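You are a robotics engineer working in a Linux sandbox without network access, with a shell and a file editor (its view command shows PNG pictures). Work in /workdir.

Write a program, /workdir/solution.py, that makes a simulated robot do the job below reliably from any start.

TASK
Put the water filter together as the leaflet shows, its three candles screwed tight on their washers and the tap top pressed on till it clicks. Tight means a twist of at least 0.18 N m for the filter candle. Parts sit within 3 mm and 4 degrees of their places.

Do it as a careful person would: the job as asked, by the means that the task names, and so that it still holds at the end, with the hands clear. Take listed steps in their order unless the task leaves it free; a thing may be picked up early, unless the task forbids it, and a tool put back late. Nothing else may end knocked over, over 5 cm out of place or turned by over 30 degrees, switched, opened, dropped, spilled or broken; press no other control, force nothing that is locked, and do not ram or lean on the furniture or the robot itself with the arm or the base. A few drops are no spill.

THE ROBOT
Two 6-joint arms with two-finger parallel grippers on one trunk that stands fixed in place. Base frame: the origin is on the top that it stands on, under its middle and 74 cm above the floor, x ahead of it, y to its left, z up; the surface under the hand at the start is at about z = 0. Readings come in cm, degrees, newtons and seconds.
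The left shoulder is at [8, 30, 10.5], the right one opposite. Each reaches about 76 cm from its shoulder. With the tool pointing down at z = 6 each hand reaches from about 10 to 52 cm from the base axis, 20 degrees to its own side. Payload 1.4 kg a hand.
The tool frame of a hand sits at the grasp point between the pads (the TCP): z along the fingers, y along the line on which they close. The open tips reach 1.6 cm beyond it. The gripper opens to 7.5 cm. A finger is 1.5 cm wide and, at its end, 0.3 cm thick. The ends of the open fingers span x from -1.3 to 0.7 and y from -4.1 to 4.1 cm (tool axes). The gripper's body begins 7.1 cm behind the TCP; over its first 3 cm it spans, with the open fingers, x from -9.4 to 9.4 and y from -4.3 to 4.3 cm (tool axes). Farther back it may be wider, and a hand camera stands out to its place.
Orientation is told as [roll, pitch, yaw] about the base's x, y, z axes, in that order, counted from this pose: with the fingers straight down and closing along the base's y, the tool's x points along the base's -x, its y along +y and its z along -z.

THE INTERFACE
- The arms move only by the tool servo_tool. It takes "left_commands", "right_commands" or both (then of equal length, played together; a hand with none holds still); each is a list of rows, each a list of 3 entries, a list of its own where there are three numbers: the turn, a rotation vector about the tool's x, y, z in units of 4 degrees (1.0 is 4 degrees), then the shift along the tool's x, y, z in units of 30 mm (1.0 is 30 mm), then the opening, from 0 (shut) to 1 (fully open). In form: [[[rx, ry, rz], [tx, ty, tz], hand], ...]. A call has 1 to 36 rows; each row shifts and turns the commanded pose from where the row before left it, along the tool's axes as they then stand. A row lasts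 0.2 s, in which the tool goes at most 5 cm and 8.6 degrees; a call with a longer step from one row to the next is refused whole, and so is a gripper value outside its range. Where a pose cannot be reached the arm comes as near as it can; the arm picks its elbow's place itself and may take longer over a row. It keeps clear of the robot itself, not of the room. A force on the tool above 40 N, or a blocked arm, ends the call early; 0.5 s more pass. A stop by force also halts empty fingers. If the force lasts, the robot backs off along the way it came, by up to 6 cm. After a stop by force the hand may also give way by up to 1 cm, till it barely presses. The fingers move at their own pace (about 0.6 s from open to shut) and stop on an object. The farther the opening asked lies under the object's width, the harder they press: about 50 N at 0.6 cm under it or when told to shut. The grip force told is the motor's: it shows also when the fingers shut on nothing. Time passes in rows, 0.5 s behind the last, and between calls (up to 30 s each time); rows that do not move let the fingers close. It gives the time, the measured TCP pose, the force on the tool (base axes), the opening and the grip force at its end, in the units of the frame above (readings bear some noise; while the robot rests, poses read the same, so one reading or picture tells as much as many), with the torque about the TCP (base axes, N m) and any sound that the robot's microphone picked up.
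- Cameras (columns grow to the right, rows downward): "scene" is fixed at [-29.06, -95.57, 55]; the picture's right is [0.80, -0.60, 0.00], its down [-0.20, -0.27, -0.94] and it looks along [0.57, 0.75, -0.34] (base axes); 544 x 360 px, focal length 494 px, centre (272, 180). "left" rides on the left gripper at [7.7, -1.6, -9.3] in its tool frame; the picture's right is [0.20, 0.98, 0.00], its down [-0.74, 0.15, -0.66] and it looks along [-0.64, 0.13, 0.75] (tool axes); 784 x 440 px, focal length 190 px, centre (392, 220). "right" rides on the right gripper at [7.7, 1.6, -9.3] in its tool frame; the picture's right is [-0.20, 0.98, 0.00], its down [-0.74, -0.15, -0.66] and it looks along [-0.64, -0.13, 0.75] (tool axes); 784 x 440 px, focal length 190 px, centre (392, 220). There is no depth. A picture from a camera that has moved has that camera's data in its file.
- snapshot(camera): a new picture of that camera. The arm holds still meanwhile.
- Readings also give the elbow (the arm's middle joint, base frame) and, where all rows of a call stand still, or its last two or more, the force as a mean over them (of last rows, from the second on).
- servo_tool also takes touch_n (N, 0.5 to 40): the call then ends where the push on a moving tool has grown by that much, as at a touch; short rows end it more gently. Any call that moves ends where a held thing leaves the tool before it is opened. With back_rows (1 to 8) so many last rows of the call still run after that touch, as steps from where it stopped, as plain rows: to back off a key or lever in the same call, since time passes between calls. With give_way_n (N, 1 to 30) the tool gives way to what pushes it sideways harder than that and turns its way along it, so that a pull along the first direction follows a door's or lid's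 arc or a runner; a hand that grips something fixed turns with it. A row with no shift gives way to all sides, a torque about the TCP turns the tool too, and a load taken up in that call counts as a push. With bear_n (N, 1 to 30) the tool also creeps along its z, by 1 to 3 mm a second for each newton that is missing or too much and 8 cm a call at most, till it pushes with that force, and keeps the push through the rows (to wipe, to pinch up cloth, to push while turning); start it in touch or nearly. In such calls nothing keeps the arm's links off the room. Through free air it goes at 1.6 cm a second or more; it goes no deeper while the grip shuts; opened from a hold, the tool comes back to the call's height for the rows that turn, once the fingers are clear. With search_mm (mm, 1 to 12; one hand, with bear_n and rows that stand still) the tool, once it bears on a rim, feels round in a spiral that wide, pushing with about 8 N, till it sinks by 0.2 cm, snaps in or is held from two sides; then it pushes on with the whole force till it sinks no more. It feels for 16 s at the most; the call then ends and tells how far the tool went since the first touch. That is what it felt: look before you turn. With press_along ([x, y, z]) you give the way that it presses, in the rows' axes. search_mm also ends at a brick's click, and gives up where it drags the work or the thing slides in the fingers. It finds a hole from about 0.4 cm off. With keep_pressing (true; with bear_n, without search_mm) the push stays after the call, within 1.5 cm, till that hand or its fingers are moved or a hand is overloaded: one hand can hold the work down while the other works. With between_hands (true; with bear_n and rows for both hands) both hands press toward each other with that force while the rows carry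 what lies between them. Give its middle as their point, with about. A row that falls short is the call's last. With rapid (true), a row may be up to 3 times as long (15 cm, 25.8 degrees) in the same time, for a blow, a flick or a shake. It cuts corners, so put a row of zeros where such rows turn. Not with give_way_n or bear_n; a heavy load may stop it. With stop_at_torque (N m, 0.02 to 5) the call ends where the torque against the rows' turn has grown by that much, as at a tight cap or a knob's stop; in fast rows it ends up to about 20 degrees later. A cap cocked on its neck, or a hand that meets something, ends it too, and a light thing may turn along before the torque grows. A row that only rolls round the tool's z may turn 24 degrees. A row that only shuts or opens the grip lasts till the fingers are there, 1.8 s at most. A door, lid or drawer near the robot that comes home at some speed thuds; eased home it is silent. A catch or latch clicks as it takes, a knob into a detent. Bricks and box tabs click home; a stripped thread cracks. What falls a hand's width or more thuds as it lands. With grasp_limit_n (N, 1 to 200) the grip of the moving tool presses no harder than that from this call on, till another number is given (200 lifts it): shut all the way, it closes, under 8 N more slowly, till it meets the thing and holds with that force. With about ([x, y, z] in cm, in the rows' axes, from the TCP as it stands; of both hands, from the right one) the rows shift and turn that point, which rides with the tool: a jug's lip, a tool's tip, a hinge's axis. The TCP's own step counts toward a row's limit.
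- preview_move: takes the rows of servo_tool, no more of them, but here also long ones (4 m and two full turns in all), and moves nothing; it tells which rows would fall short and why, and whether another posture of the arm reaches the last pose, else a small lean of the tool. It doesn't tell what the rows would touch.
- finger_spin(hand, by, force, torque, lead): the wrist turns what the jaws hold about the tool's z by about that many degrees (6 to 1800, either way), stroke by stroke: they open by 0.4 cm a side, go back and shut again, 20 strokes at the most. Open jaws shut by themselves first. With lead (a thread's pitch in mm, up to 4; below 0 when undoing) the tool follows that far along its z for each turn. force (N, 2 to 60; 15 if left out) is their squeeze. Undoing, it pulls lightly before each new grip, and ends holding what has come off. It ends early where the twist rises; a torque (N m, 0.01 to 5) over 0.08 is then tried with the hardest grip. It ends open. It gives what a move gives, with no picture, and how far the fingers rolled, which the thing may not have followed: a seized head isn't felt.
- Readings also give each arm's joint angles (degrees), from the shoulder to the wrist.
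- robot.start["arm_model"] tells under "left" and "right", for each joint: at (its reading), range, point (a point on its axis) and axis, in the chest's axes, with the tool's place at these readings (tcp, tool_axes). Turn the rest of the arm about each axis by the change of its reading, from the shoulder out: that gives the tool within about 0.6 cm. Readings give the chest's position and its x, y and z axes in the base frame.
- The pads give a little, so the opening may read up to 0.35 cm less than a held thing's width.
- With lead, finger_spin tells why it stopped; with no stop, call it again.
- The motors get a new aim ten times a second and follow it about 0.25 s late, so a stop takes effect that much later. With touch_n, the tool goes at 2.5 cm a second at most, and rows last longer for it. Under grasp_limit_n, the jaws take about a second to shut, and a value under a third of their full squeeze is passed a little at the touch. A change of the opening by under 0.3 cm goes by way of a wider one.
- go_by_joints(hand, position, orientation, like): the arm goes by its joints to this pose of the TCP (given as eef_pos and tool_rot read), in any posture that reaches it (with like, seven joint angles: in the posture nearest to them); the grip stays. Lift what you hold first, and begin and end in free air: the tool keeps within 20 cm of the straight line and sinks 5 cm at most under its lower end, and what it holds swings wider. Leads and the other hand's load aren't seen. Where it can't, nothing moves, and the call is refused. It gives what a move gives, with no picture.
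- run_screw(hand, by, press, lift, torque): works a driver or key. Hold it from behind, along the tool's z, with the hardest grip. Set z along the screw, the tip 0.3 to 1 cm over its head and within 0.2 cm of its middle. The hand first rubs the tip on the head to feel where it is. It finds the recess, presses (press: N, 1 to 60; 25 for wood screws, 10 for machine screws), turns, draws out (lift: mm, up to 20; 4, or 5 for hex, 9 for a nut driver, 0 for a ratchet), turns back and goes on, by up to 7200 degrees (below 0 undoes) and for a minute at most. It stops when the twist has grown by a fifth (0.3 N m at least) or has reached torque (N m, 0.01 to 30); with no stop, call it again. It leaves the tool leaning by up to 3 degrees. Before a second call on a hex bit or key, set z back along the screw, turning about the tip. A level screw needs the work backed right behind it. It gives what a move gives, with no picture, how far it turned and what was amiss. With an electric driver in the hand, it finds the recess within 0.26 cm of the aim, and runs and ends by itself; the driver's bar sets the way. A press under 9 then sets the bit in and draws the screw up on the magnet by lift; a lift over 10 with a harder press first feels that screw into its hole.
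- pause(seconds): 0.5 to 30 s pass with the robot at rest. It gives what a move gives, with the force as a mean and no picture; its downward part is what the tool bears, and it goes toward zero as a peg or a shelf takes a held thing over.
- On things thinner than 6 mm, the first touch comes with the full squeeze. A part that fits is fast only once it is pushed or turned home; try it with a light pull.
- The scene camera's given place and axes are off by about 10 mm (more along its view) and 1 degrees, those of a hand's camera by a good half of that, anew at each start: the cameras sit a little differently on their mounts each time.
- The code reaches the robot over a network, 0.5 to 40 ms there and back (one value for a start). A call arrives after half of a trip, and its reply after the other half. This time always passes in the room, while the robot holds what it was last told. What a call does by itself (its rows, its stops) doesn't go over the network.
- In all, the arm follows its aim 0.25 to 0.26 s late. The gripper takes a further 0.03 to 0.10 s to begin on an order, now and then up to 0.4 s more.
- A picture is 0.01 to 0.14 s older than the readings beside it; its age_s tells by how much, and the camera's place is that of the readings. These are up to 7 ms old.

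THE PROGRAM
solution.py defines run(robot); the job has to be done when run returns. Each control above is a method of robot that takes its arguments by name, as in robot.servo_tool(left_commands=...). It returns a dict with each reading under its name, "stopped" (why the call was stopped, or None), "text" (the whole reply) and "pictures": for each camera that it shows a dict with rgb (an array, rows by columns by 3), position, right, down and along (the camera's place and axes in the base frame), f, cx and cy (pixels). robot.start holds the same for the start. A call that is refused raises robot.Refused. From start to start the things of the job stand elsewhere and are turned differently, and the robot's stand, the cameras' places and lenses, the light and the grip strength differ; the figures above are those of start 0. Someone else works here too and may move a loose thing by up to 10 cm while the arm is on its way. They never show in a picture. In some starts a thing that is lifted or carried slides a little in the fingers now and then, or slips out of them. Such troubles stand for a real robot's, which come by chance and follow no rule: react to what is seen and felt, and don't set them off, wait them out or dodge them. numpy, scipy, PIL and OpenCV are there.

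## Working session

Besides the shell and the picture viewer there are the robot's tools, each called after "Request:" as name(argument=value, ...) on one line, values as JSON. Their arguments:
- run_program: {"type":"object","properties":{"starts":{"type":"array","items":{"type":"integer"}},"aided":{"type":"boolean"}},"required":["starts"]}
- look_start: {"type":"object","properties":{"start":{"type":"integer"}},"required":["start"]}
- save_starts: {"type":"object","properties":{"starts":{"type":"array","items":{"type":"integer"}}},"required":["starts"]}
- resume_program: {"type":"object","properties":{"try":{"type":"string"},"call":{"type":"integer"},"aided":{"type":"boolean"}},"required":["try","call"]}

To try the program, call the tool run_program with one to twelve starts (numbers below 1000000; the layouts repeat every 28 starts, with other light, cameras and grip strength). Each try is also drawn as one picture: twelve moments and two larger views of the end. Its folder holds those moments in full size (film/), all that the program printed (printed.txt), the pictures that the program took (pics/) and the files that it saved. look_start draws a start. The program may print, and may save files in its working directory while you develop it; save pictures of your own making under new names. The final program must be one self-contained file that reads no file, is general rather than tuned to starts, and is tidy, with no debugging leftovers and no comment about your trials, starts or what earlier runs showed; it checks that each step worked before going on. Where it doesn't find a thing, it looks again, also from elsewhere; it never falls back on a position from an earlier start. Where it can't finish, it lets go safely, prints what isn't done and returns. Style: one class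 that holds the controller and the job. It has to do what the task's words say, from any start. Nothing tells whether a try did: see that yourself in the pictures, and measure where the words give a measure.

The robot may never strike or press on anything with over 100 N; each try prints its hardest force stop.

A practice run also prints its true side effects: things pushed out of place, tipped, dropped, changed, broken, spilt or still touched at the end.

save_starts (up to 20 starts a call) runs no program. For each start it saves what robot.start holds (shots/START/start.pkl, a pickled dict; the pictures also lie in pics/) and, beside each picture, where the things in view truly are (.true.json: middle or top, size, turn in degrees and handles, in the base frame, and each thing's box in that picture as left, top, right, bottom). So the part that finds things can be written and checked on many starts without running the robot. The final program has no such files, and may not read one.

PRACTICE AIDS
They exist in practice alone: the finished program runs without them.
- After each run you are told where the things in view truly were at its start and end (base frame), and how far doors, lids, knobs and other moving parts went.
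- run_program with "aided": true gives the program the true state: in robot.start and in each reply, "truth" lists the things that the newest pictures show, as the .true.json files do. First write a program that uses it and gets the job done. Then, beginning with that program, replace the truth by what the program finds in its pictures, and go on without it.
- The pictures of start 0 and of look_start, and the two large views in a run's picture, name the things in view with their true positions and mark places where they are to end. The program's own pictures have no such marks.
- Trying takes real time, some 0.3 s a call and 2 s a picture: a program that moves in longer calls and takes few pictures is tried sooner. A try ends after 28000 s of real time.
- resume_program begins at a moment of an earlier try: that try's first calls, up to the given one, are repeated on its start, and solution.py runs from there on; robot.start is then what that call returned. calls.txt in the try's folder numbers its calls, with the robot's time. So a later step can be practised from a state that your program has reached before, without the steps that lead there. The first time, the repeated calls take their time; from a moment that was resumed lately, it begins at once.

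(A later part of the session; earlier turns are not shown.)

```bash
cd /workdir && cat src/f_moving* && cat dev/rp.py && cat final.sh build.sh
```

```text
    # ------------------------------------------------------------ keeping clear

    def arm_spheres(self, hand, q, with_hand=True, gap=None):
        """Spheres that fill an arm, links first, for one or many sets of joint readings."""
        frames = self.true_frames(hand, q)
        groups = dict(LINK_SPHERES)
        if with_hand:
            groups[6] = hand_spheres(hand, self.arms[hand].gap if gap is None else gap)
        return np.concatenate([np.concatenate([apply(frames[i], s[:, :3]), np.broadcast_to(
            s[:, 3:], q.shape[:-1] + (len(s), 1))], -1) for i, s in groups.items()], -2)

    def clearance(self, hand, q, gap=None, load=None, ignore=(), fine=0.0):
        """Least distance of the arm and its load (part, pose in the hand) from everything else, for each q.

        In fine work the other arm is parked, and the fingers may come that much nearer than the rest.
        """
        spheres, links = self.arm_spheres(hand, q, True, gap), sum(map(len, LINK_SPHERES.values()))
        if load:
            shell = part_spheres(load[0].kind)
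            spheres = np.hstack([spheres, np.dstack([apply(self.true_frames(hand, q)[6] @ load[1], shell[:, :3]),
                                                     np.tile(shell[:, 3], (len(q), 1))])])
        upper_arm, tool = spheres[:, None, :7], spheres[:, links:][:, ::-2, None]
        own = norm((tool - upper_arm)[..., :3], axis=-1) - tool[..., 3] - upper_arm[..., 3]
        least = 0.45 * (own.min((1, 2)) - 0.3)
        least = np.minimum(least, abs(q[:, None] - self.arms[hand].refused).max(-1).min(1, initial=99) / 7 - 0.4)
        spheres = spheres[:, len(LINK_SPHERES[0]):]
        points, radii = spheres[..., :3], spheres[..., 3]
        gaps = np.minimum(points[..., 2] + 0.7 * (radii < 0.65), self.wall - 1.5 - points[..., 1])
        if self.room is None:
            self.room = distance_transform_edt(np.arange(1, 46) > self.clutter[..., None]) - 0.7
        cells = np.clip((points - [*TABLE[0, 0], 1]).round().astype(int), 0, np.array(self.room.shape) - 1)
        gaps = np.minimum(gaps, self.room[tuple(np.moveaxis(cells, -1, 0))] + 9 * (not self.clutter.any())) - radii
        other = self.arms[OTHER[hand]]
        balls = np.vstack([POLE_SPHERES, self.arm_spheres(OTHER[hand], other.parked if fine else other.q)])
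        balls = balls[(balls[:, 3] > 1) | (np.arange(len(balls)) % 4 == 0)] + [0, 0, 0, 0.5]
        rings = [(x, y, -9, r, z - 0.8 * r, z + 0.8 * r, 0.6) for x, y, z, r in balls] + [(*foot, 1) for foot in FEET]
        for part in self.parts:
            if part not in ignore and part is not self.arms[hand].held and not (load and part is load[0]):
                doubt = np.array([0, 0, -20, 10, 0, 0]) * (part in self.sought)
                rings += [(*ring, 1) for ring in solids(part.kind, self.pose(part)) + doubt]
        points, radii, gaps = points.reshape(-1, 3), radii.ravel(), gaps.ravel()
        for x, y, inner, outer, bottom, top, weight in rings:
            i = np.flatnonzero(abs(points[:, 1] - y) < outer + radii + 4 / weight)
            r, z = np.hypot(points[i, 0] - x, points[i, 1] - y), points[i, 2]
            dr, dz = np.maximum(inner - r, r - outer), np.maximum(bottom - z, z - top)
            distance = np.hypot(np.maximum(dr, 0), np.maximum(dz, 0)) + np.minimum(np.maximum(dr, dz), 0)
            gaps[i] = np.minimum(gaps[i], weight * (distance - radii[i]))
        gaps += (radii < 0.65) * np.clip(3 * gaps + 0.5, 0, fine)
        least = np.minimum(least, gaps.reshape(len(q), -1).min(1))
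        return np.minimum(np.minimum(least, 0.6 * (joint_margin(q) - 1)), 4)

    def load(self, hand):
        held = self.arms[hand].held
        return held and (held, held.pose)

    def vias(self, hand, ends):
        """Joint angles that a path between two others might pass: above and between them, and close round them."""
        tools, rng, count = self.true_frames(hand, ends)[6], self.rng, 400
        mix, side, (start, goal) = rng.random((3, count)), rng.integers(0, 2, count), ends[:, 0]
        swing = np.where(mix[0] < 0.5, ends[side, 0], start + (goal - start) * (2.6 * mix[0] - 1.45))
        radius = norm(tools[:, :2, 3] - shoulder(hand)[:2, 3], axis=1)[side]
        radius *= np.where(mix[1] < 0.4, 1, 0.4 + 0.7 * mix[1])
        height = tools[side, 2, 3] + mix[2] ** 1.5 * (max(tools[:, 2, 3].max() + 8, 32) - tools[side, 2, 3])
        yaw = (heading(tools[:, :2, 1]) - 90 - ends[:, 0])[side] * (mix[0] < 0.4)
        tilt = np.minimum(lean(tools)[side] + rng.uniform(0, 1, count) ** 2 * 35, 65)
        far = self.joints_for(hand, shift(*shoulder(hand)[:2, 3], 0) @ turn(2, swing) @ shift(radius, 0, height)
                              @ tool_pose(yaw, tilt))
        up, back = np.array([(4, 0), (0, 4), (3, 3), (8, 0), (0, 8), (6, 6)]).T[..., None]
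        behind = self.joints_for(hand, shift(0, 0, up) @ tools @ shift(0, 0, -back)).reshape(-1, 6)
        near = ends[side] + rng.normal([0, -10, 0, 0, 0, 0], [5, 10, 12, 18, 18, 15], (count, 6)) * mix[2, :, None]
        return [(behind, 12), (far, 80), (near, 50)]

    def route(self, hand, goal, spare):
        """Joint angles of the corners of a path to the goal's joint angles with this much room, if any."""
        ends, load = np.array([self.arms[hand].q, goal]), self.load(hand)
        tools, at_ends = self.true_frames(hand, ends)[6], self.clearance(hand, ends, load=load)

        def roomy(qs):
            way = norm(self.true_frames(hand, qs)[6][:, None, :3, 3] - tools[:, :3, 3], axis=-1)
            return self.clearance(hand, qs, load=load) > np.minimum((at_ends - 0.3 + 0.08 * spare * way).min(1), spare)

        def blocked(a, b):
            qs = np.linspace(a, b, int(travel(a, b) / 2))
            return qs[~roomy(qs)]
        if at_ends[1] < -0.5:
            return []
        if not len(blocked(*ends)):
            return ends
        nodes = np.vstack([ends] + [qs[roomy(qs)][:most] for qs, most in self.vias(hand, ends)])
        lengths, unsure = travel(nodes[:, None], nodes), np.ones((len(nodes), len(nodes)), bool)
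        for _ in range(400):
            before = dijkstra(lengths ** 1.1, indices=1, return_predecessors=True)[1]
            if before[0] < 0:
                break
            path = [0]
            while path[-1] != 1:
                path.append(before[path[-1]])
            for a, b in [edge for edge in zip(path, path[1:]) if unsure[edge]]:
                hits = blocked(nodes[a], nodes[b])
                if len(hits):
                    lengths[a, b] = lengths[b, a] = 0
                    doubt = np.exp(-(passing_distances(nodes, hits[len(hits) // 2]) / 6) ** 2)
                    lengths += 15 * doubt * unsure * (lengths > 0)
                    break
                unsure[a, b] = unsure[b, a] = False
            else:
                return nodes[path]
        return []

    # ------------------------------------------------------------ moving

    def play(self, hand, poses, **options):
        """Leads a hand through poses, given as its readings would be; tells why it was stopped, if it was."""
        arm = self.arms[hand]
        q = joint_angles(hand, np.array(poses)) - JOINT_MIDDLE
        poses = link_frames(hand, JOINT_MIDDLE + np.clip(q, -JOINT_RANGE - 1, JOINT_RANGE + 1))[6]
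        poses = [pose for a, b in zip([arm.aim, *poses], poses) for pose in between(a, b, 4.8, 8.4)]
        for first in range(0, len(poses), 36):
            chunk = np.array(poses[first:first + 36])
            steps = [as_motion(step) for step in inv([arm.aim, *chunk[:-1]]) @ chunk]
            rows = [[(s[3:] / (4 * DEG)).tolist(), (s[:3] / 3).tolist(), float(arm.gap / FULL_GAP)] for s in steps]
            try:
                reply = self.robot.servo_tool(**{hand + "_commands": rows}, **options)
            except self.robot.Refused as refusal:
                raise Setback("a move was refused (%s)" % refusal)
            self.take_reading(reply, hand, joint_angles(hand, chunk))
            hindered = next((why for why in ("out of reach", "leant on something") if why in reply["text"]), None)
            stopped = reply["stopped"] or hindered
            arm.aim = self.read_pose(hand) if stopped else chunk[-1]
            if hindered:
                arm.refused = np.vstack([arm.refused, arm.q])
            if arm.held and not arm.gap and not self.grips(hand):
                raise Setback("the %s has slipped out of the fingers" % arm.held.kind)
            if stopped:
                return stopped
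        return None

    def grips(self, hand):
        gap = self.reply[hand + "_finger_gap"]
        return gap > 0.15 and abs(gap - self.arms[hand].hold.width + 0.1) < 0.4

    def go(self, hand, goal):
        """Takes the tool to the pose by a free path."""
        arm, q = self.arms[hand], self.joints_for(hand, goal)
        corners = next(filter(len, (self.route(hand, q, spare) for spare in (1.8, 1.3, 0.9))), None)
        if corners is None:
            arm.refused = np.vstack([arm.refused, q])
            raise Setback("no free path for the %s hand" % hand)
        corners, poses = np.vstack([joint_angles(hand, arm.aim), corners[1:] + arm.trim]), []
        for a, b in zip(corners, corners[1:]):
            fine = link_frames(hand, np.linspace(a, b, 13))[6]
            steps = np.array([as_motion(step) for step in inv(fine[:-1]) @ fine[1:]])
            rows = 12 * 1.57 * max(norm(steps[:, :3], axis=1).max() / 3, norm(steps[:, 3:], axis=1).max() / (6.5 * DEG))
            share = (1 - np.cos(np.linspace(0, np.pi, int(rows) + 3)[1:, None])) / 2
            poses += list(link_frames(hand, a + share * (b - a))[6])
        stopped = self.play(hand, poses)
        if stopped or norm((self.read_pose(hand) - arm.aim)[:3, 3]) > 2:
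            raise Setback("the %s hand did not arrive (%s)" % (hand, stopped))
        self.learn_trailing(hand)

    def line(self, hand, goal, step=1.0):
        """Readings along a straight line to the pose, in steps of at most this length."""
        arm = self.arms[hand]
        end = link_frames(hand, self.joints_for(hand, goal) + arm.trim)[6]
        return between(arm.aim, end, step, min(6 * step, 7))

    def slide(self, hand, goal, step=1.0, **options):
        return self.play(hand, self.line(hand, goal, step), **options)

    def settle(self, hand, goal, within=1.3):
        """Slides to the pose through free air."""
        stopped = self.slide(hand, goal)
        self.note("settle", hand, goal)
        self.insist_on_arrival(hand, goal, 0 if stopped else within)
        self.learn_trailing(hand)

    def insist_on_arrival(self, hand, goal, within):
        """A pose that the hand is kept from is shunned from then on."""
        arm = self.arms[hand]
        if norm((self.pose(hand) - goal)[:3, 3]) > within:
            arm.refused, arm.trim = np.vstack([arm.refused, self.joints_for(hand, goal)]), np.zeros(6)
            raise Setback("the %s hand was held up" % hand)

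    def learn_trailing(self, hand):
        """The soft joints rest a little off their aim; later moves allow for that."""
        arm = self.arms[hand]
        off = norm((link_frames(hand, arm.q + arm.trim)[6] - arm.aim)[:3, 3])
        arm.trim += np.clip(1.5 * off, 0.3, 0.8) * np.clip(joint_angles(hand, arm.aim) - arm.q - arm.trim, -2, 2)

    def set_gap(self, hand, gap, **options):
        self.arms[hand].gap = gap
        self.play(hand, [self.arms[hand].aim], **options)

    def clear_of(self, hand, T, distance):
        """Of the poses that far behind or above T, the one with the freest straight way."""
        level, share = shift(*T[:3, 3]) @ turn(2, heading(T[:2, 1]) - 90), np.array([[0.35], [0.7], [1]])
        slope, tilt = grid(np.arange(10, 91, 16), [0, 6, 12, -6]).T
        poses = (level @ shift(-distance * share * np.cos(slope * DEG), 0, distance * share * np.sin(slope * DEG))
                 @ turn(1, -tilt * share) @ inv(level) @ T)
        free = self.clearance(hand, self.joints_for(hand, poses.reshape(-1, 4, 4)), load=self.load(hand), fine=0.6)
        free = np.minimum(free, 2).reshape(3, -1)
        return poses[-1, (free.mean(0) + free.min(0) - abs(slope + lean(T) - 90) / 150 - abs(tilt) / 50).argmax()]

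    def rise(self, hand, height):
        """Straight up, tilting outward no more than the joints need."""
        start, poses = self.pose(hand), []
        outward = turn(2, self.arms[hand].q[0])
        tilts = outward @ turn(1, -np.arange(0, 50.0)) @ inv(outward)
        for z in np.linspace(start[2, 3], height, 12)[1:]:
            q = self.joints_for(hand, shift(*start[:2, 3], z) @ tilts @ shift(*-start[:3, 3]) @ start)
            poses.append(link_frames(hand, q[np.minimum(joint_margin(q), 6).argmax()])[6])
        self.play(hand, poses)

    def stations(self, hand, spots):
        """Tool poses for rows of swing, radius, height and yaw, each as upright as the joints allow."""
        swing, radius, height, yaw = spots.T[..., None]
        T = (shift(*shoulder(hand)[:2, 3], 0) @ turn(2, swing) @ shift(radius, 0, height)
             @ tool_pose(yaw, np.arange(-8, 56, 5.0)))
        q = joint_angles(hand, T @ inv(as_pose(self.arms[hand].errors[42:])))
        return T[np.arange(len(T)), np.minimum(joint_margin(q), 9).argmax(1)]

    def visit(self, options):
        """Goes to the best of these places (worth, hand, tool pose) that has a free path; gives the hand, if any."""
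        for _, hand, tool in sorted(options, key=lambda option: -option[0])[:6]:
            try:
                self.go(hand, tool)
                return hand
            except Setback:
                if self.arms[hand].held and not self.grips(hand):
                    raise
        return None

    def look_for(self, wanted, hands=SIDES):
        """Scans from the place that best shows the table cells with these weights."""
        some = (wanted > 0.001) & (TABLE % 3 == 0).all(-1)
        cells, weights, covered = TABLE[some], wanted[some], self.coverage[some]
        options = []
        for hand in hands:
            arm = self.arms[hand]
            tools = self.stations(hand, grid(np.arange(-90, 91, 15), [17, 25, 33, 42, 50], [14, 19, 25], [-40, 0, 40]))
            cameras = tools @ arm.camera.pose
            seen = apply(inv(cameras), np.c_[cells, np.ones(len(cells))])
            way, height = cameras[:, None, :2, 3] - cells, cameras[:, 2, 3, None]
            shown = sample(arm.sight.free, project(arm.sight, seen) * 1.1 - 0.1 * arm.sight.centre, cv2.BORDER_CONSTANT)
            for kind, T in self.scene():
                if SOLIDS[kind][0, 3] > 2:
                    along = np.clip(((T[:2, 3] - cells) * way).sum(-1) / (way ** 2).sum(-1), 0,
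                                    (T[2, 3] + SOLIDS[kind][:, 5].max()) / height)
                    shown *= norm(cells + along[..., None] * way - T[:2, 3], axis=-1) > SOLIDS[kind][0, 3]
            q = self.joints_for(hand, tools)
            better = np.maximum(shown * sharpness(norm(way, axis=-1), height) - 0.9 * covered, 0)
            gain = better @ weights / (1 + abs(q - arm.q).max(1) / 300)
            for earlier in self.sightings:
                gain[(abs(q - earlier.q).max(1) < 8) & (earlier.hand == hand) & (earlier.round == self.round)] *= 0.3
            free = np.flatnonzero(self.clearance(hand, q, load=self.load(hand)) > 2.5)
            options += [(gain[i], hand, tools[i]) for i in free]
        hand = self.visit(options)
        if hand:
            self.scan(hand)

    def survey(self):
        """Looks round until all parts are found and both cameras have seen them from several sides."""
        for hand in SIDES:
            self.scan(hand, self.robot.start["pictures"][hand])
        for hand in SIDES:
            self.rise(hand, 24)
            self.scan(hand)
        for count in range(24):
            if count >= 6 and sum(not part.missed for part in self.parts) == sum(COUNTS.values()):
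                break
            self.look_for(self.unseen(), [list(SIDES)[count % 2]] if count < 6 else SIDES)
        self.round = 1
        self.map_room()
        # A side wall that is close by leaves the folded arm less room to swing out.
        folded = PARKED["left"] - np.outer(np.arange(0, 26, 5), np.eye(6)[0])
        self.arms["left"].parked = folded[np.minimum(self.clearance("left", folded, fine=0.1), 1.5).argmax()]

    def unseen(self):
        """How little each cell of the table within reach has been seen in this round of looking."""
        x, y = np.moveaxis(TABLE, -1, 0)
        cells = (x > 0) & (x < 68) & (y > -40) & (y < self.wall) & (np.hypot(x - 6, abs(y) - 30) > 9)
        for part in self.parts:
            if not part.parent and not part.missed:
                cells &= norm(TABLE - part.pose[:2, 3], axis=-1) > SOLIDS[part.kind][0, 3] + 1.5
        return cells * (1.05 - self.coverage) * (1 - 0.8 * (self.clutter > 0))

    def search(self, kind):
        """Looks from new places, in widening circles round where a part of this kind was, until all are seen."""
        self.round, self.coverage = self.round + 1, np.zeros(TABLE.shape[:2])
        for count in range(18):
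            self.sought, self.stray = self.lost(kind), STRAY + 3 * count
            if not self.sought and len(self.all_of(kind)) == COUNTS[kind]:
                break
            near = sum(np.exp(-(norm(TABLE - part.pose[:2, 3], axis=-1) / self.stray) ** 2) for part in self.sought)
            self.look_for(self.unseen() * (near + 0.01))
        self.sought, self.stray = [], STRAY
        if all(part.seat or part in self.lost(kind) for part in self.all_of(kind)):
            raise Setback("the %s is nowhere to be seen" % kind, gravity=5)

    def hidden(self, part, eyes):
        """From 0 to 1: how much of a part others hide from each eye."""
        girth = bounding_ball(part.kind)[0] + turn(2, np.arange(0, 360, 60))[:, :3, 0] * SOLIDS[part.kind][0, 3]
        lines = np.linspace(apply(self.pose(part), girth)[:, None], eyes, 16)[1:, ..., None, :]
        rings = np.vstack([solids(kind, T) for kind, T in self.scene(part)]) + [0, 0, 0, 0.6, -0.6, 0.6]
        inside = norm(lines[..., :2] - rings[:, :2], axis=-1) < rings[:, 3]
        return (inside & (lines[..., 2] > rings[:, 4]) & (lines[..., 2] < rings[:, 5])).any((0, -1)).mean(0)

    def viewpoints(self, hand, part, sideways):
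        """Places (worth, hand, tool pose) to see a part from another side, if asked squarely across its axis."""
        T, radius, arm = self.pose(part), bounding_ball(part.kind)[1], self.arms[hand]
        centre = middle(part.kind, T)
        away, tilt, back = grid(np.arange(-90, 91, 15), np.arange(-10, 71, 10), radius + np.array([2, 4, 8, 13])).T
        tools = shift(*centre) @ tool_pose(heading(centre - shoulder(hand)[:3, 3]) + away, tilt) @ shift(-2.5, 0, -back)
        q, eyes = self.joints_for(hand, tools), (tools @ arm.camera.pose)[:, :3, 3]
        worth = np.minimum(norm(q - arm.q, axis=1), 40) + self.rng.uniform(0, 20, len(q))
        free = self.clearance(hand, q, load=self.load(hand), fine=0.1)
        worth += 100 * np.minimum(free, 2.2)
        if radius < 6:
            worth -= 150 * np.sqrt(self.hidden(part, eyes))
        if sideways:
            worth -= 100 * abs(unit(eyes - centre) @ T[:3, 2]) + 3 * back
        else:
            worth -= 0.3 * abs(tilt - 10) + abs(back - 4 - radius)
        return [(worth[i], hand, tools[i]) for i in np.flatnonzero(free > 0.5)]

    def inspect(self, hand, part, sideways=False):
        """Looks at a part from another side, or if there is no way there, from where the hand is."""
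        self.park(OTHER[hand])
        self.visit(self.viewpoints(hand, part, sideways))
        return self.look(hand) if part.parent else self.scan(hand)

    def viewing_hand(self, part):
        """The hand that has the better views of a part."""
        worths = {hand: sorted(worth + 50 for worth, *_ in self.viewpoints(hand, part, True)) for hand in SIDES}
        return max(SIDES, key=lambda hand: sum(worths[hand][-9:]))

    def study(self, part):
        """Tells from several sides how a part that may have been upset rests; only after a fall, also on its head."""
        hand, ways, misfits = self.viewing_hand(part), rests(part.kind), []
        ways = ways[part.fell | (ways[:, 2, 2] > -0.5)]
        known = part.sureness * (ways[:, :3, 2] @ part.pose[:3, 2] < -0.1)
        for count in range(6):
            view, before = self.inspect(hand, part, sideways=True), part.pose
            fits = [self.try_rest(view, part, middle(part.kind, before), rest, 0.4) for rest in ways]
            if not any(fit and fit.good for fit in fits):
                self.put(part, None, before, on_level(part.kind, before, 0.7, 5))
                if count > 2 * len(misfits):
                    part.missed, part.upset = 1, part.upset - 1
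                    raise Setback("the %s is not where it was" % part.kind)
                continue
            misfits.append([fit.misfit if fit else 2 for fit in fits])
            total = known + np.sum(misfits, 0)
            best = total.argmin()
            fit = self.try_rest(view, part, middle(part.kind, before), ways[best], 0.4)
            self.note("study", part, view, fits, total)
            if fit and fit.good:
                self.adopt(part, fit)
                alike = ways[:, :3, 2] @ ways[best, :3, 2]
                part.sureness = min(total[alike < -0.1].min(initial=9) - total[best], 0.5)
                if len(misfits) > 1 and total[alike < 0.7].min() > total[best] + 0.4:
                    break
        part.upset = 0

    def is_parked(self, hand):
        return abs(self.arms[hand].q - self.arms[hand].parked).max() < 4

    def busy_hand(self):
        return max(SIDES, key=lambda hand: norm(self.arms[hand].q - self.arms[hand].parked))

    def park(self, hand):
        """Folds an arm away, which leaves the table to the other."""
        if not self.is_parked(hand):
            self.go(hand, self.true_frames(hand, self.arms[hand].parked)[6])
"""rp.py RUN STARTRUN N : replays the first N pictures of a clean run as scans"""
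from lib import *
def pics(run):
    out=[]
    for f in sorted(glob.glob(f'runs/{run}/pics/*.png'),key=lambda f:int(os.path.basename(f).split('_')[0])):
        n,h=os.path.basename(f)[:-4].split('_')
        if h=='scene': continue
        p=json.load(open(f[:-4]+'.json'));p['rgb']=cv2.imread(f)[:,:,::-1].copy();out.append((int(n),h,p))
    return out
def lens(p):
    L=shift(*p['position']);L[:3,:3]=Rotation.from_matrix(np.c_[p['right'],p['down'],p['along']]).as_matrix();return L
def replay(run,start,count,note=None,each=None):
    P=pics(run);start=dict(start);start['pictures']={h:p for n,h,p in P[:2]}
    job=FilterAssembly(Record(start=start));mounts={h:job.arms[h].camera.pose.copy() for h in SIDES}
    if note: job.note=note
    for n,h,p in P[:count]:
        T=lens(p)@inv(mounts[h]);r=dict(job.reply);r[h+'_eef_pos']=T[:3,3]
        r[h+'_tool_rot']=Rotation.from_matrix((T@inv(DOWN))[:3,:3]).as_euler('xyz',degrees=True)
        job.take_reading(r,h,[joint_angles(h,T)]*3)
        v=job.scan(h,p)
        if each: each(job,n,h,v)
    return job
if __name__=='__main__':
    start=pickle.load(open(f'runs/{sys.argv[2]}/log.pkl','rb'))[0][2]
    def note(w,*b):
        if w=='try' and b[1].kind in sys.argv[4:]: print('      try',b[1].kind,np.round(b[2],1),fs(b[3]))
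        if w=='mount': print('      mount',b[0],b[1] and round(b[1].share,2),b[2])
    def each(job,n,h,v):
        print(n,h,len(job.parts),'; '.join(f'{p.kind}{"!"*p.missed}{job.pose(p)[:2,3].round(0)} '+(fs(v.fits[p.at]) if v.fits.get(p.at) else '') for p in job.parts if p.kind in sys.argv[4:] or p.missed))
        cv2.imwrite(f'/tmp/rp_{n:03d}.png',draw(job,v))
    replay(sys.argv[1],start,int(sys.argv[3]),note,each)
#!/bin/bash
# final.sh : the clean program, without the development hooks
cd /workdir; python3 - <<'PY'
import glob,re
s=''.join(open(f).read() for f in sorted(glob.glob('src/*.py')))
s=re.sub(r'(?m)^ +self\.note\(.*\n','',s)
s=s.replace('    def note(self, *what):\n        pass\n\n','')
assert '.note(' not in s and 'def note' not in s
open('solution.py','w').write(s)
PY
python3 -m py_compile solution.py; wc -l solution.py; awk 'length>120 {print FNR": "$0}' solution.py
#!/bin/bash
# build.sh [extra files] : concatenates src into solution.py
cd /workdir; cat src/*.py "$@" > solution.py; python3 -m py_compile solution.py
```

```bash
cd /workdir && ./final.sh && cmp solution.py /tmp/final_v3.py; cat dev/cand.py; cat dev/_e.py | head -30; cat dev/ed.py; cat src/d_class.py; ls runs | tail -40; nproc
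```

```text
2158 solution.py
"""all detection candidates in the surveys of runs, true and false"""
from rp import *
import rp
from multiprocessing import Pool
def layout_truth():
    if os.path.exists('/tmp/lt.pkl'): return pickle.load(open('/tmp/lt.pkl','rb'))
    T={}
    for f in sorted(glob.glob('runs/0[2-9][0-9]*/log.pkl')):
        L=pickle.load(open(f,'rb'));s=int(f.split('start')[1].split('/')[0])
        if L[0][2]['time_s']>0: continue
        for n,k,r in L[:19]:
            for x in r.get('truth',[]):
                if x['name'] in NAMES: T.setdefault(s%28,{})[NAMES[x['name']],round(x['centre'][0]),round(x['centre'][1])]=true_pose(x)[:2,3]
    pickle.dump(T,open('/tmp/lt.pkl','wb'));return T
TRUTH=layout_truth()
def start_of(run):
    s=int(run.split('start')[1])
    return s,pickle.load(open(f'shots/{s}/start.pkl','rb')) if os.path.exists(f'shots/{s}') else pickle.load(open(f'runs/{run}/log.pkl','rb'))[0][2]
def one(run):
    s,start=start_of(run);truth=TRUTH[s%28];out=[];detect=FilterAssembly.detect
    def probe(job,view):
        parts=job.parts
        for kind,mark in MARKS.items():
            job.parts=[p for p in parts if p.kind!=kind];masks=job.colour_masks(view)
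            for place in job.likely_places(view,masks,mark):
                if any(norm(place-ring[:2])<ring[3]+SOLIDS[kind][0,3]-.5 for p in job.parts if not p.parent for ring in solids(p.kind,p.pose)[:2]): continue
                cov=job.covariance.copy();part=job.new_part(kind);fit=job.try_place(view,part,place,False);job.covariance=cov
                if fit and fit.good and min(fit.share,fit.colours)>.6 and fit.count>9+.7*MARKS[kind][3]**2:
                    d=min([norm(fit.pose[:2,3]-v) for k,v in truth.items() if k[0]==kind],default=99)
                    out.append((run,len(job.sightings),view.hand,kind,d,fit.count,fit.share,fit.colours,fit.surprise,fit.misfit,*fit.pose[:2,3]))
        job.parts=parts
    class J(FilterAssembly):
        def note(s,w,*a):
            if w=='look' and not s.probed: probe(s,a[1])
            if w=='look': s.probed=False
        probed=False
        def detect(s,view): probe(s,view);s.probed=True;detect(s,view)
    rp.FilterAssembly=J;replay(run,start,10)
    return out
def runs(): return sorted({f.split('/')[1] for f in glob.glob('runs/*/pics/003_left.png')})
if __name__=='__main__':
    R=[x for o in Pool(2).imap(one,runs()) for x in o];pickle.dump(R,open('/tmp/cand.pkl','wb'));print(len(R),len({r[0] for r in R}))
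from ed import *
sub('g','''            leaving = self.ease(hand, None, TAP_HOLD, base.pose @ grip[None], [0, 4])[0]
            return min(leaving, worth()) if leaving > 0.5 else -1
''','''            return min(self.ease(hand, None, TAP_HOLD, base.pose @ grip[None], [0, 4])[0], worth())
''')
def sub(f,a,b,n=1):
    p='/workdir/src/'+[x for x in __import__('os').listdir('/workdir/src') if x.startswith(f) and x.endswith('.py')][0];s=open(p).read()
    assert s.count(a)==n,(f,a,s.count(a));open(p,'w').write(s.replace(a,b))
def cut(f,a,b,new):
    """replaces from the start of a up to (not including) b"""
    p='/workdir/src/'+[x for x in __import__('os').listdir('/workdir/src') if x.startswith(f) and x.endswith('.py')][0];s=open(p).read()
    i=s.index(a);j=s.index(b,i+1) if b else len(s);open(p,'w').write(s[:i]+new+s[j:])


# ---------------------------------------------------------------- the job

class Setback(Exception):
    """A step did not work out; the graver that is, the less often it is tried again."""

    def __init__(self, message, gravity=1, regrip=False):
        super().__init__(message)
        self.gravity, self.regrip = gravity, regrip


STRAY = 13  # How far from where it was a lost part is first looked for.
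ARM_ERRORS = 48  # Six terms for each of the six joints, then small motions of the arm's foot and of its tool.
STATE_SIZE = 2 * (ARM_ERRORS + 6) + 6 * sum(COUNTS.values())


class FilterAssembly:
    """Estimates the scene, moves the arms and does the steps of the leaflet.

    Cameras and parts have a pose in the frame of their parent (a hand, a part, or None for the room) and a
    place, "at", in the filter's state. The other fields of a part are told at new_part.
    """

    def __init__(self, robot):
        self.robot, self.reply, self.heard = robot, robot.start, ""
        self.covariance = np.zeros((STATE_SIZE, STATE_SIZE))
        self.arms, self.parts, self.sightings, self.round = {}, [], [], 0
        for number, hand in enumerate(SIDES):
            at, picture = number * (ARM_ERRORS + 6), robot.start["pictures"][hand]
            read = self.read_pose(hand)
            lens = shift(*picture["position"])
            lens[:3, :3] = Rotation.from_matrix(np.c_[picture["right"], picture["down"], picture["along"]]).as_matrix()
            camera = Record(parent=hand, pose=inv(read) @ lens, at=at + ARM_ERRORS, found=False)
            self.arms[hand] = Record(at=at, errors=np.zeros(ARM_ERRORS), camera=camera, aim=read, trim=np.zeros(6),
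                                     q=joint_angles(hand, read), slack=np.zeros(6), gap=FULL_GAP, held=None,
                                     hold=None, parked=PARKED[hand], refused=np.zeros((0, 6)), stumbles=[],
                                     casts=np.ones((3, 3)))
            self.covariance[at:at + 36, at:at + 36] = np.diag(JOINT_ERRORS.ravel() ** 2)
            self.loosen(Record(at=at + 36), spread(0.4, 0.8))
            self.loosen(Record(at=at + 42), spread(0.3, 1.5))
            self.loosen(camera, spread([0.4, 0.4, 0.7], 0.45))
        self.footprints, self.coverage = np.zeros(TABLE.shape[:2], bool), np.zeros(TABLE.shape[:2])
        self.table = (TABLE[..., 0] < 76).astype("f4")
        self.wall, self.clutter, self.room, self.sought, self.stray = None, None, None, [], FAR
        self.rng = np.random.default_rng(0)

    # ------------------------------------------------------------ the estimate

    def read_pose(self, hand):
        roll, pitch, yaw = self.reply[hand + "_tool_rot"]
        return shift(*self.reply[hand + "_eef_pos"]) @ turn(2, yaw) @ turn(1, pitch) @ turn(0, roll) @ DOWN

    def true_frames(self, hand, q, slack=0):
        """Where the joints and the tool really are when the joints read q."""
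        errors = self.arms[hand].errors
        foot = shoulder(hand) @ as_pose(errors[36:42]) @ inv(shoulder(hand))
        frames = link_frames(hand, q + (joint_error_terms(hand, q, slack) * errors[:36].reshape(6, 6)).sum(-2))
        frames[6] = frames[6] @ as_pose(errors[42:])
        return [foot @ T for T in frames]

    def joints_for(self, hand, T):
        """The joint readings at which the tool really is at T."""
        read = T
        for _ in range(2):
            q = joint_angles(hand, read)
            read = link_frames(hand, q)[6] @ inv(self.true_frames(hand, q)[6]) @ T
        return joint_angles(hand, read)

    def locate(self, node):
        """Pose of a hand, camera or part (None: the room), and its small motion by the state's errors."""
        if node is None:
            return np.eye(4), np.zeros((6, STATE_SIZE))
        if not isinstance(node, str):
            T, J = self.locate(node.parent)
            T = T @ node.pose
            J[:, node.at:node.at + 6] += adjoint(T)
            return T, J
        arm, J = self.arms[node], np.zeros((6, STATE_SIZE))
        frames = self.true_frames(node, arm.q, arm.slack)
        by_joints = joint_twists(frames).T[:, None] * joint_error_terms(node, arm.q, arm.slack)
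        J[:, arm.at:arm.at + ARM_ERRORS] = np.c_[by_joints.reshape(6, 36), adjoint(shoulder(node)), adjoint(frames[6])]
        return frames[6], J

    def pose(self, node):
        return self.locate(node)[0]

    def relative(self, node, origin):
        """Like locate, but seen from another node, with the small motion in the node's own frame."""
        (T, J), (T0, J0) = self.locate(node), self.locate(origin)
        return inv(T0) @ T, adjoint(inv(T)) @ (J - J0)

    def learn(self, J, matrix, vector):
        """Kalman update with information on the small motion J @ errors."""
        PJ = self.covariance @ J.T
        gain = PJ @ inv(np.eye(len(J)) + matrix @ J @ PJ)
        step = gain @ vector
        self.covariance -= gain @ matrix @ PJ.T
        self.covariance = (self.covariance + self.covariance.T) / 2
        for arm in self.arms.values():
            arm.errors += step[arm.at:arm.at + ARM_ERRORS]
        for node in self.parts + [arm.camera for arm in self.arms.values()]:
            node.pose = node.pose @ as_pose(step[node.at:node.at + 6])

    def loosen(self, node, covariance):
        self.covariance[node.at:node.at + 6, node.at:node.at + 6] += covariance

    def put(self, part, parent, pose, covariance):
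        """Forgets what was known of a part's pose and starts from this one."""
        part.parent, part.pose, part.missed = parent, pose, 0
        self.covariance[part.at:part.at + 6], self.covariance[:, part.at:part.at + 6] = 0, 0
        self.loosen(part, covariance)

    def attach(self, part, parent):
        """From now on the part moves with this parent."""
        part.pose, J = self.relative(part, parent)
        A = np.eye(STATE_SIZE)
        A[part.at:part.at + 6] = J
        part.parent, self.covariance = parent, A @ self.covariance @ A.T

    def take_reading(self, reply, hand, path):
        """Follows an arm that was led along these joint angles and has come to rest."""
        self.reply, self.heard, arm = reply, self.heard + (reply.get("heard") or ""), self.arms[hand]
        q = joint_angles(hand, self.read_pose(hand))
        if abs(q - arm.q).max() > 0.15 or len(path) > 2:
            for change in np.diff([arm.q, *path[:-2], q], axis=0):
                arm.slack = np.clip(arm.slack + change / 0.3, -1, 1)
            kept, drift = 0.9 * np.exp(-abs(q - arm.q).max() / 25), slice(arm.at + 30, arm.at + 36)
            arm.errors[30:36] *= kept
            self.covariance[drift] *= kept
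            self.covariance[:, drift] *= kept
            self.covariance[drift, drift] += (1 - kept ** 2) * np.diag(JOINT_DRIFT ** 2)
        arm.q = q

    def new_part(self, kind):
        """A part that has not been seen before.

        seat: where it has been fitted. missed: how many looks have not shown it where it should be.
        upset: how many tries are left to tell whether it still stands. fell: it has dropped from the hand.
        sureness: how much better its way of resting explains the pictures than the opposite way.
        twist: the torque (N m) with which a candle was last turned.
        """
        free = set(range(2 * (ARM_ERRORS + 6), STATE_SIZE, 6)) - {part.at for part in self.parts}
        return Record(kind=kind, at=min(free), parent=None, pose=np.eye(4), seat=None, missed=0,
                      upset=min(self.round, 1), fell=False, sureness=0, twist=0, tight=False)

    def all_of(self, kind):
        return [part for part in self.parts if part.kind == kind]
046_start110
046_start111
047_start665
048_start112
048_start113
048_start114
048_start115
048_start116
048_start117
048_start118
048_start119
048_start120
048_start121
048_start122
048_start123
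049_start123
050_start666
050_start667
050_start668
050_start669
051_start666
051_start667
051_start670
051_start671
052_start670
052_start672
052_start673
053_start124
053_start125
053_start126
053_start127
053_start128
053_start129
053_start130
053_start131
053_start132
053_start133
053_start134
053_start135
054_start128
2
```

```bash
cd /workdir && cat src/j_job.py src/h_handling.py src/i_screwing.py
```

```text
    # ------------------------------------------------------------ the steps of the leaflet

    def centred(self, kind, on):
        """The middle of a part's seat; a part with much play makes up for how far those below it are off."""
        off, below = np.zeros(3), on
        while kind in LOOSE_FITS and below.parent:
            off, below = off + self.pose(below.parent)[:3, :2] @ below.pose[:2, 3], below.parent
        return -off @ self.pose(on)[:3, :3] * min(0.6, 0.1 / (norm(off) + 1e-9))

    def next_seat(self, kind):
        """The seat for a part of this kind; of the three studs, the farthest free one."""
        on, taken = self.all_of(SEATS[kind].on)[0], [part.seat.place[:2] for part in self.all_of(kind) if part.seat]
        places = [TAP] if kind in ("seal", "tap top") else STUDS if COUNTS[kind] == 3 else [self.centred(kind, on)]
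        places = [at for at in places if all(norm(np.subtract(at[:2], other)) > 1 for other in taken)]
        at = max(places, key=lambda at: norm((apply(self.pose(on), at) - shoulder("left")[:3, 3])[:2]))
        return make_seat(on, (*at[:2], SEATS[kind].height))

    def holder(self):
        return next((hand for hand, arm in self.arms.items() if arm.held), None)

    def fetch(self, kind, seat):
        """Takes up a part of this kind with a grip that suits its seat, if need be by way of another spot."""
        for _ in range(4):
            self.search(kind)
            loose = [part for part in self.all_of(kind) if not part.seat and (part.parent or not part.missed)]
            for part in loose:
                if part.upset and kind in FALLEN_MARKS and not part.parent:
                    self.study(part)
            plan = max((self.direct_plan(part, seat) for part in [p for p in loose if p.parent] or loose),
                       key=lambda plan: plan.ease)
            relay = self.easing_move(plan.part, seat) if plan.ease < 0.7 else plan
            if relay.ease < max(plan.ease + 0.2, 0.15):
                break
            self.note("plan", relay)
            if relay.part.kind == "base":
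                self.drag(relay)
            else:
                self.pick(relay)
                self.set_down(relay.hand, relay.part, relay.spot)
        self.note("plan", plan)
        if plan.ease < 0.15:
            self.inspect(self.viewing_hand(plan.part), plan.part)
            raise Setback("no hand can take the %s to its place" % kind)
        self.pick(plan)

    def place(self, kind):
        """Takes a part of this kind to its seat and lets go of it there."""
        self.search("base")
        seat = self.next_seat(kind)
        if not self.holder():
            self.fetch(kind, seat)
        hand = self.holder()
        part = self.arms[hand].held
        if self.turn_seat(hand, part, seat) < 0.1:
            self.set_down(hand, part)
            raise Setback("the %s needs another grip" % kind)
        self.park(OTHER[hand])
        self.hover(hand, part, seat)
        self.heard = ""
        self.insert(hand, part, seat)
        if kind == "tap top":
            self.press_till_click(hand, part, seat)
        self.release(hand, part, seat)
        return hand, part, seat

    def fit(self, kind):
        """Places a part of this kind until it sits right, and screws it down if it is a candle."""
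        for _ in range(4):
            for arm in self.arms.values():
                arm.refused, arm.stumbles = np.zeros((0, 6)), []
            hand, part, seat = self.persist(kind, self.place, kind)
            if self.persist(kind, self.sits_right, hand, part, seat) or "snap" in self.heard and part.parent:
                part.seat = seat
                return self.persist(kind, self.screw_down, part) if kind == "candle" else None
            self.note("setback", Setback("does not sit right"))
            print("Setback: the %s does not sit right." % kind)
        raise Setback("the %s does not sit right" % kind)

    def recover(self, kind, afresh):
        """After a setback: gets the hands free, and finds again what has moved or fallen."""
        for hand, arm in self.arms.items():
            if arm.held and not self.grips(hand):
                self.lose(arm.held)
                arm.held = None
            elif arm.held and arm.held.missed:
                self.put(arm.held, hand, arm.held.gripped, self.mishap(arm.held))
            if not arm.held and not arm.gap:
                self.set_gap(hand, self.reply[hand + "_finger_gap"] + 1.5)
            if not self.is_parked(hand):
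                self.slide(hand, self.clear_of(hand, self.pose(hand), 4))
                self.look(hand)
            if arm.held and (afresh or arm.held.kind != kind):
                self.set_down(hand, arm.held)

    def shun_stumbles(self):
        """A posture in which things have gone wrong twice is shunned."""
        for hand, arm in self.arms.items():
            if any(abs(arm.q - q).max() < 3 for q in arm.stumbles) and not self.is_parked(hand):
                arm.refused = np.vstack([arm.refused, arm.q])
            arm.stumbles.append(arm.q)

    def persist(self, kind, step, *arguments):
        """Does a step, and after a setback tries it anew."""
        troubles = []
        while sum(trouble.gravity for trouble in troubles) < 10:
            try:
                if troubles:
                    self.recover(kind, troubles[-1].regrip or len(troubles) % 3 == 0)
                return step(*arguments)
            except (Setback, ValueError) as trouble:
                self.note("setback", trouble)
                print("Setback: %s." % trouble)
                troubles.append(trouble if isinstance(trouble, Setback) else Setback("no plan: %s" % trouble))
                self.shun_stumbles()
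        raise troubles[-1]

    def park_both(self):
        for hand in SIDES:
            self.park(hand)

    def withdraw(self):
        """Sets down what is still held and folds both arms away."""
        try:
            if self.holder():
                self.persist(None, self.recover, None, True)
            self.persist(None, self.park_both)
        except Setback as setback:
            print("The arms are not folded away: %s." % setback)
            for hand, arm in self.arms.items():
                if arm.held:
                    self.slide(hand, shift(0, 0, -self.pose(arm.held)[2, 3]) @ self.pose(hand), touch_n=6)
                    self.set_gap(hand, FULL_GAP)

    def assemble(self):
        steps = list(STEPS)
        try:
            self.survey()
            while steps:
                self.note("step", steps[0])
                self.fit(steps[0])
                steps.pop(0)
            twists = ", ".join("%.2f" % candle.twist for candle in self.all_of("candle"))
            print("The water filter is put together; its candles are tight at %s N m." % twists)
        except Setback as setback:
            print("Not fitted: %s (%s)." % (", ".join(steps), setback))
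        self.withdraw()


def run(robot):
    FilterAssembly(robot).assemble()

    # ------------------------------------------------------------ taking and placing

    def confirm(self, hand, *parts):
        """Looks, and insists that these parts are where they are thought to be."""
        parts = [self.whole(part) for part in parts if part]
        before = [self.pose(part) for part in parts]
        for part in parts:
            part.missed = 0
        self.look(hand)
        for part, T in zip(parts, before):
            if part.missed or norm((self.pose(part) - T)[:3, 3]) > 2:
                raise Setback("the %s is not where it was" % part.kind)

    def come_near(self, hand, goal, *parts):
        """Goes to the goal (a function of the estimate), with a look at the parts on the way."""
        stops = [shift(0, 0, up) @ goal() @ shift(0, 0, -back) for up, back in ((6, 5), (3, 7), (0, 9), (9, 0), (0, 5))]
        free = self.clearance(hand, self.joints_for(hand, np.array(stops)), load=self.load(hand)) > 1.5
        if free.any() and norm((self.pose(hand) - goal())[:3, 3]) > 12:
            self.go(hand, stops[free.argmax()])
            self.confirm(hand, *parts)
        self.go(hand, goal())
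        self.confirm(hand, *parts)

    def pick(self, plan):
        """Takes a part and lifts it."""
        hand, part, arm, hold = plan.hand, plan.part, self.arms[plan.hand], plan.hold
        lift = self.rises(part, part.parent)[-1]

        def tool(up):
            return shift(0, 0, up) @ squared(self.pose(part)) @ plan.grip
        self.park(OTHER[hand])
        arm.hold, arm.gap = hold, hold.width + hold.play
        above = min(SOLIDS[part.kind][:, 5].max() - hold.low + 2, lift) if stands(self.pose(part)) else lift
        self.come_near(hand, lambda: tool(above), part)
        self.settle(hand, tool(0.2))
        self.confirm(hand, part)
        for _ in range(3):
            if norm((self.pose(hand) - tool(0))[:3, 3]) > 0.13:
                self.settle(hand, tool(0))
        self.insist_on_arrival(hand, tool(0), 0.4)
        if hold.low < 0.5:
            self.slide(hand, tool(-0.6), 0.3)
        self.set_gap(hand, 0)
        self.note("shut", hand, part)
        if not self.grips(hand):
            part.missed, part.upset = 1, 2
            raise Setback("the fingers missed the %s" % part.kind)
        self.attach(part, hand)
        arm.held, part.pose = part, inv(plan.square) @ plan.grip @ part.pose
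        self.centre_in_fingers(part)
        part.gripped = part.pose
        self.settle(hand, shift(0, 0, lift) @ self.pose(hand), within=3)
        self.confirm(hand, part)

    def centre_in_fingers(self, part):
        """Closing fingers draw a part to their middle, and shake it a little."""
        pinch = inv(part.pose) @ PINCH
        self.loosen(part, adjoint(pinch) @ spread([0.05, 0.3, 0.05], [2, 1.2, 2]) @ adjoint(pinch).T)
        point, across = np.r_[unit(pinch[:2, 3]) * HOLDS[part.kind].radius, pinch[2, 3]], part.pose[1, :3]
        row, off = np.r_[across, np.cross(point, across)], apply(part.pose, point)[1]
        self.learn(self.relative(part, part.parent)[1], np.outer(row, row) / 0.05 ** 2, -row * off / 0.05 ** 2)

    def seat_pose(self, seat, up=0.0):
        return self.pose(seat.on) @ shift(0, 0, up) @ seat.pose

    def off_seat(self, part, seat):
        """The small motion that leads from the seat to the part."""
        return as_motion(inv(self.seat_pose(seat)) @ self.pose(part))

    def hover(self, hand, part, seat):
        """Brings the held part over its seat."""
        top = self.rises(part, seat.on)[-1]
        self.come_near(hand, lambda: self.seat_pose(seat, top) @ inv(part.pose), seat.on and part, seat.on)

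    def line_up(self, hand, part, seat, up):
        """Holds the part that high over its seat, and in line with it."""
        self.settle(hand, self.seat_pose(seat, up) @ inv(part.pose))
        self.confirm(hand, part, seat.on)
        for _ in range(3):
            self.note("hover", hand, part, seat)
            if norm(self.off_seat(part, seat)[:2]) < 0.11:
                break
            self.settle(hand, self.seat_pose(seat, up) @ inv(part.pose))

    def lower(self, hand, part, seat, up, wiggle=0.0):
        """Aims the part at that height over its seat, circling if asked; gives the height that it reaches."""
        poses = self.line(hand, self.seat_pose(seat, up) @ inv(part.pose), 0.3)
        if wiggle:
            share = np.linspace(0, 1, 21)
            radius, angle = wiggle * np.minimum(1, np.minimum(2 * share, 8 - 8 * share)), 5 * np.pi * share
            poses += list(shift(radius * np.cos(angle), radius * np.sin(angle), 0) @ poses[-1])
        stopped = self.play(hand, poses)
        self.note("lower", hand, part, seat, up, wiggle)
        if stopped:
            raise Setback("the %s hand was stopped (%s)" % (hand, stopped))
        return self.off_seat(part, seat)[2]

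    def insert(self, hand, part, seat):
        """Leads the part down into its seat; where it stays on the rim, it is eased in or lifted and led in anew.

        The soft arm gives way forward when a wide part bears on a rim, so the later tries aim farther back.
        """
        entry, aim = SEATS[part.kind].entry, seat.pose
        back = turn(2, heading((aim @ inv(part.pose))[:2, 1]) + 90)[:3, 0] * SOLIDS[part.kind][0, 3]
        for share in (0.015 * (part.kind == "tank"), 0.06, 0.1, 0.03):
            seat.pose = shift(*back * share) @ aim
            self.line_up(hand, part, seat, entry + 0.55)
            for up in np.linspace(entry, -0.35, 2 + int(entry + 0.2))[1:]:
                if not any(self.lower(hand, part, seat, up, wiggle) < max(up + 0.35, 0.2) for wiggle in (0, 0.3, 0.5)):
                    break
            if self.off_seat(part, seat)[2] < max(0.2, entry / 4):
                return
            self.look(hand)
        raise Setback("the %s does not go in" % part.kind, regrip=True)

    def press_till_click(self, hand, part, seat):
        for up in (-0.7, -1.1, -1.6, -2.2):
            if "snap" in self.heard:
                return
            self.lower(hand, part, seat, up)
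        if "snap" not in self.heard:
            raise Setback("the %s does not click" % part.kind, regrip=True)

    def release(self, hand, part, seat):
        """Takes the push off a part and lets go of it."""
        arm = self.arms[hand]
        self.slide(hand, self.pose(hand))
        self.set_gap(hand, arm.hold.width + arm.hold.play)
        arm.held, seat.pose = None, seat.rest
        if seat.on:
            self.put(part, seat.on, seat.pose, spread(0.25, [3, 3, 1]))
            self.loosen_stack(0.05)
        else:
            self.put(part, None, seat.pose, on_level(part.kind, seat.pose, 0.3, 2))

    def draw_back(self, hand):
        self.settle(hand, self.clear_of(hand, self.pose(hand), 3.5), within=2.2)

    def loosen_stack(self, by):
        """Allows for the filter having been nudged along the table."""
        self.loosen(self.all_of("base")[0], spread([by, by, 0], [0, 0, 9 * by]))

    def sits_right(self, hand, part, seat):
        """Tells, if need be from several sides, whether a part that was let go sits as it should."""
        self.draw_back(hand)
        for count in range(4):
            fit = (self.inspect(hand, part) if count else self.look(hand)).fits[part.at]
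            off = self.off_seat(part, seat)
            self.note("seated", hand, part, seat)
            right = (norm(off[:2]) < (0.2 if part.kind in LOOSE_FITS else 0.35) and off[2] < 0.2
                     and norm(off[3:5]) < 1.2 * DEG + 0.1 / SOLIDS[part.kind][0, 3])
            if right and fit and fit.good:
                break
            self.loosen(part, spread(0.15, [2, 2, 0.5]))
        if part.missed and part.kind != "tank":
            self.lose(part)
            return False
        if right:
            matrix = inv(spread([0.06, 0.06, 0.02], [0.2, 0.2, 90]))
            self.learn(self.relative(part, seat.on)[1], matrix, -matrix @ off)
        return right

    def lose(self, part):
        """Takes it that the part has fallen on the table."""
        below = shift(*self.pose(part)[:2, 3], 0)
        self.put(part, None, below, on_level(part.kind, below, 0.3, 2))
        part.missed, part.upset, part.fell, part.sureness = 2, 3, True, 0

    def drag(self, plan):
        """Slides the filter along the table by its tap, making up for how far the soft arm trails."""
        hand, base, gap = plan.hand, plan.part, TAP_HOLD.width + TAP_HOLD.play
        self.park(OTHER[hand])
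        self.arms[hand].gap = gap
        self.come_near(hand, lambda: shift(0, 0, 4) @ base.pose @ plan.grip, base)
        self.settle(hand, base.pose @ plan.grip)
        self.set_gap(hand, 0)
        for tool in (plan.swung @ plan.grip, plan.goal @ plan.grip):
            self.slide(hand, tool, 0.4)
            self.slide(hand, shift(*np.clip(tool - self.pose(hand), -2, 2)[:2, 3], 0) @ tool, 0.4)
        self.slide(hand, self.pose(hand))
        self.set_gap(hand, gap)
        pivot = adjoint(shift(*TAP))
        self.put(base, None, plan.goal, pivot @ spread([0.5, 0.5, 0.02], [0.1, 0.1, 6]) @ pivot.T)
        self.draw_back(hand)
        self.look(hand)
        self.search("base")

    def set_down(self, hand, part, spot=None):
        """Puts the held part on the table: at this spot, or at the first free one that the hand gets at."""
        if self.arms[hand].hold is HOLDS[part.kind]:
            seats = (make_seat(None, (*at, 0)) for at in (self.free_spots(part) if spot is None else [spot]))
            seat = next((seat for seat in seats if self.turn_seat(hand, part, seat) > 0.4), None)
        else:
            seat = self.lying_seat(hand, part)
        if not seat:
            raise Setback("there is no room to set the %s down" % part.kind)
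        self.hover(hand, part, seat)
        self.lower(hand, part, seat, -0.3)
        self.release(hand, part, seat)
        part.upset = 2 * lies(part.pose)
        self.draw_back(hand)
        self.confirm(hand, part)

    # ------------------------------------------------------------ screwing

    def best_stroke(self, hand, candle):
        """The grip and the two yaws between which the hand can turn a candle farthest."""
        ease, strokes = self.grip_eases(hand, candle, self.pose(candle), [0])[0], []
        for count in range(3, 14):
            spans = np.array([np.roll(ease, -k, 1) for k in range(count)])
            worth = np.minimum(spans.min(0) - 1.1, 0) * 100 + 10 * count + 10 * spans.mean(0)
            tilt, first = np.unravel_index(worth.argmax(), worth.shape)
            strokes.append(Record(worth=worth.max(), hand=hand, grip=grip_pose(HOLDS["candle"], TILTS[tilt]),
                                  end=YAWS[first], start=YAWS[first] + 10 * (count - 1)))
        return max(strokes, key=lambda stroke: stroke.worth)

    def last_yaw(self, stroke, candle):
        """The yaw at which a stroke must end at the latest, for the sake of the joints."""
        yaws = np.arange(stroke.start, stroke.end - 9, -1.0)
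        q = self.joints_for(stroke.hand, shift(*self.pose(candle)[:3, 3]) @ turn(2, yaws) @ stroke.grip)
        yaws = yaws[np.cumprod(joint_margin(q + self.arms[stroke.hand].trim) > 1) > 0]
        if len(yaws) < 15:
            raise Setback("the %s hand cannot turn the candle" % stroke.hand)
        return yaws[-1]

    def swing(self, stroke, candle, start, end, sink=0.0, **options):
        """Swings the hand round the candle's axis; gives the yaw reached and the twist against the hand."""
        hand, yaws = stroke.hand, np.linspace(start, end, int(abs(end - start) / 7.5) + 2)[1:]
        tools = shift(*self.pose(candle)[:3, 3] - [0, 0, sink]) @ turn(2, yaws) @ stroke.grip
        stopped = self.play(hand, link_frames(hand, self.joints_for(hand, tools) + self.arms[hand].trim)[6], **options)
        if stopped and "torque" not in stopped:
            raise Setback("the %s hand was stopped (%s)" % (hand, stopped))
        reached = end + (heading(self.pose(hand)[:2, 1]) - 90 - end + 180) % 360 - 180 if stopped else end
        self.note("swing", hand, candle, reached)
        return reached, np.inf if stopped else self.reply[hand + "_torque"][2]

    def tighten(self, stroke, candle, yaw, last):
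        """Turns on in small steps while the twist holds up, and judges it by their mean; gives the yaw reached."""
        twists = []
        while yaw - 3 >= last and len(twists) < 8:
            yaw, twist = self.swing(stroke, candle, yaw, yaw - 3, 0.1)
            twists.append(twist)
            if len(twists) >= 4 and np.mean(twists[-3:]) > 0.32 or len(twists) >= 3 and np.mean(twists[-3:]) < 0.08:
                break
        candle.twist = np.mean(twists[-4:]) if len(twists) >= 4 else 0
        candle.tight = candle.twist > (0.22 if len(twists) == 8 else 0.26)
        return yaw

    def screw(self, candle):
        """Turns a candle, stroke by stroke, until it is tight."""
        strokes = [self.best_stroke(hand, candle) for hand in SIDES]
        stroke = max(strokes, key=lambda stroke: stroke.worth + 20 * (stroke.hand == "left"))
        hand, gap, turned = stroke.hand, HOLDS["candle"].width + 1.3, 0

        def tool():
            return shift(*self.pose(candle)[:3, 3]) @ turn(2, stroke.start) @ stroke.grip
        self.park(OTHER[hand])
        self.arms[hand].gap = gap
        self.come_near(hand, lambda: self.clear_of(hand, tool(), 3), candle)
        while not candle.tight:
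            if turned > 2400:
                raise Setback("the candle does not get tight", gravity=4)
            yaw, last, left = stroke.start, self.last_yaw(stroke, candle), candle.pose[2, 3] - THREAD_END
            end = max(stroke.end, last)
            self.settle(hand, tool())
            self.set_gap(hand, 0)
            while yaw > end and not candle.tight:
                goal = max(yaw - 30, end) if left < 0.14 else end
                yaw, twist = self.swing(stroke, candle, yaw, goal, 0.1, stop_at_torque=0.25)
                if twist > 0.16:
                    yaw = self.tighten(stroke, candle, yaw, last)
            self.set_gap(hand, gap)
            turned += stroke.start - yaw
            candle.pose = shift(0, 0, -min(PITCH * (stroke.start - yaw) / 360, max(left, 0))) @ candle.pose
            self.loosen(candle, spread([0.01, 0.01, 0.04], 0.1))
            self.loosen_stack(0.4 if candle.tight else 0.05)
            if candle.tight:
                self.draw_back(hand)
            else:
                self.swing(stroke, candle, yaw, stroke.start)
            self.confirm(hand, candle, candle.parent)
            self.note("stroke", turned, candle.pose[:3, 3])

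    def screw_down(self, candle):
        """Screws a candle tight, and sees that it has come down on its washer."""
        self.search("base")
        if not candle.tight:
            self.screw(candle)
        for _ in range(2):
            self.inspect(self.busy_hand(), candle.parent)
        if candle.pose[2, 3] > THREAD_END + 0.2:
            candle.tight = False
            raise Setback("the candle binds above its washer")
```

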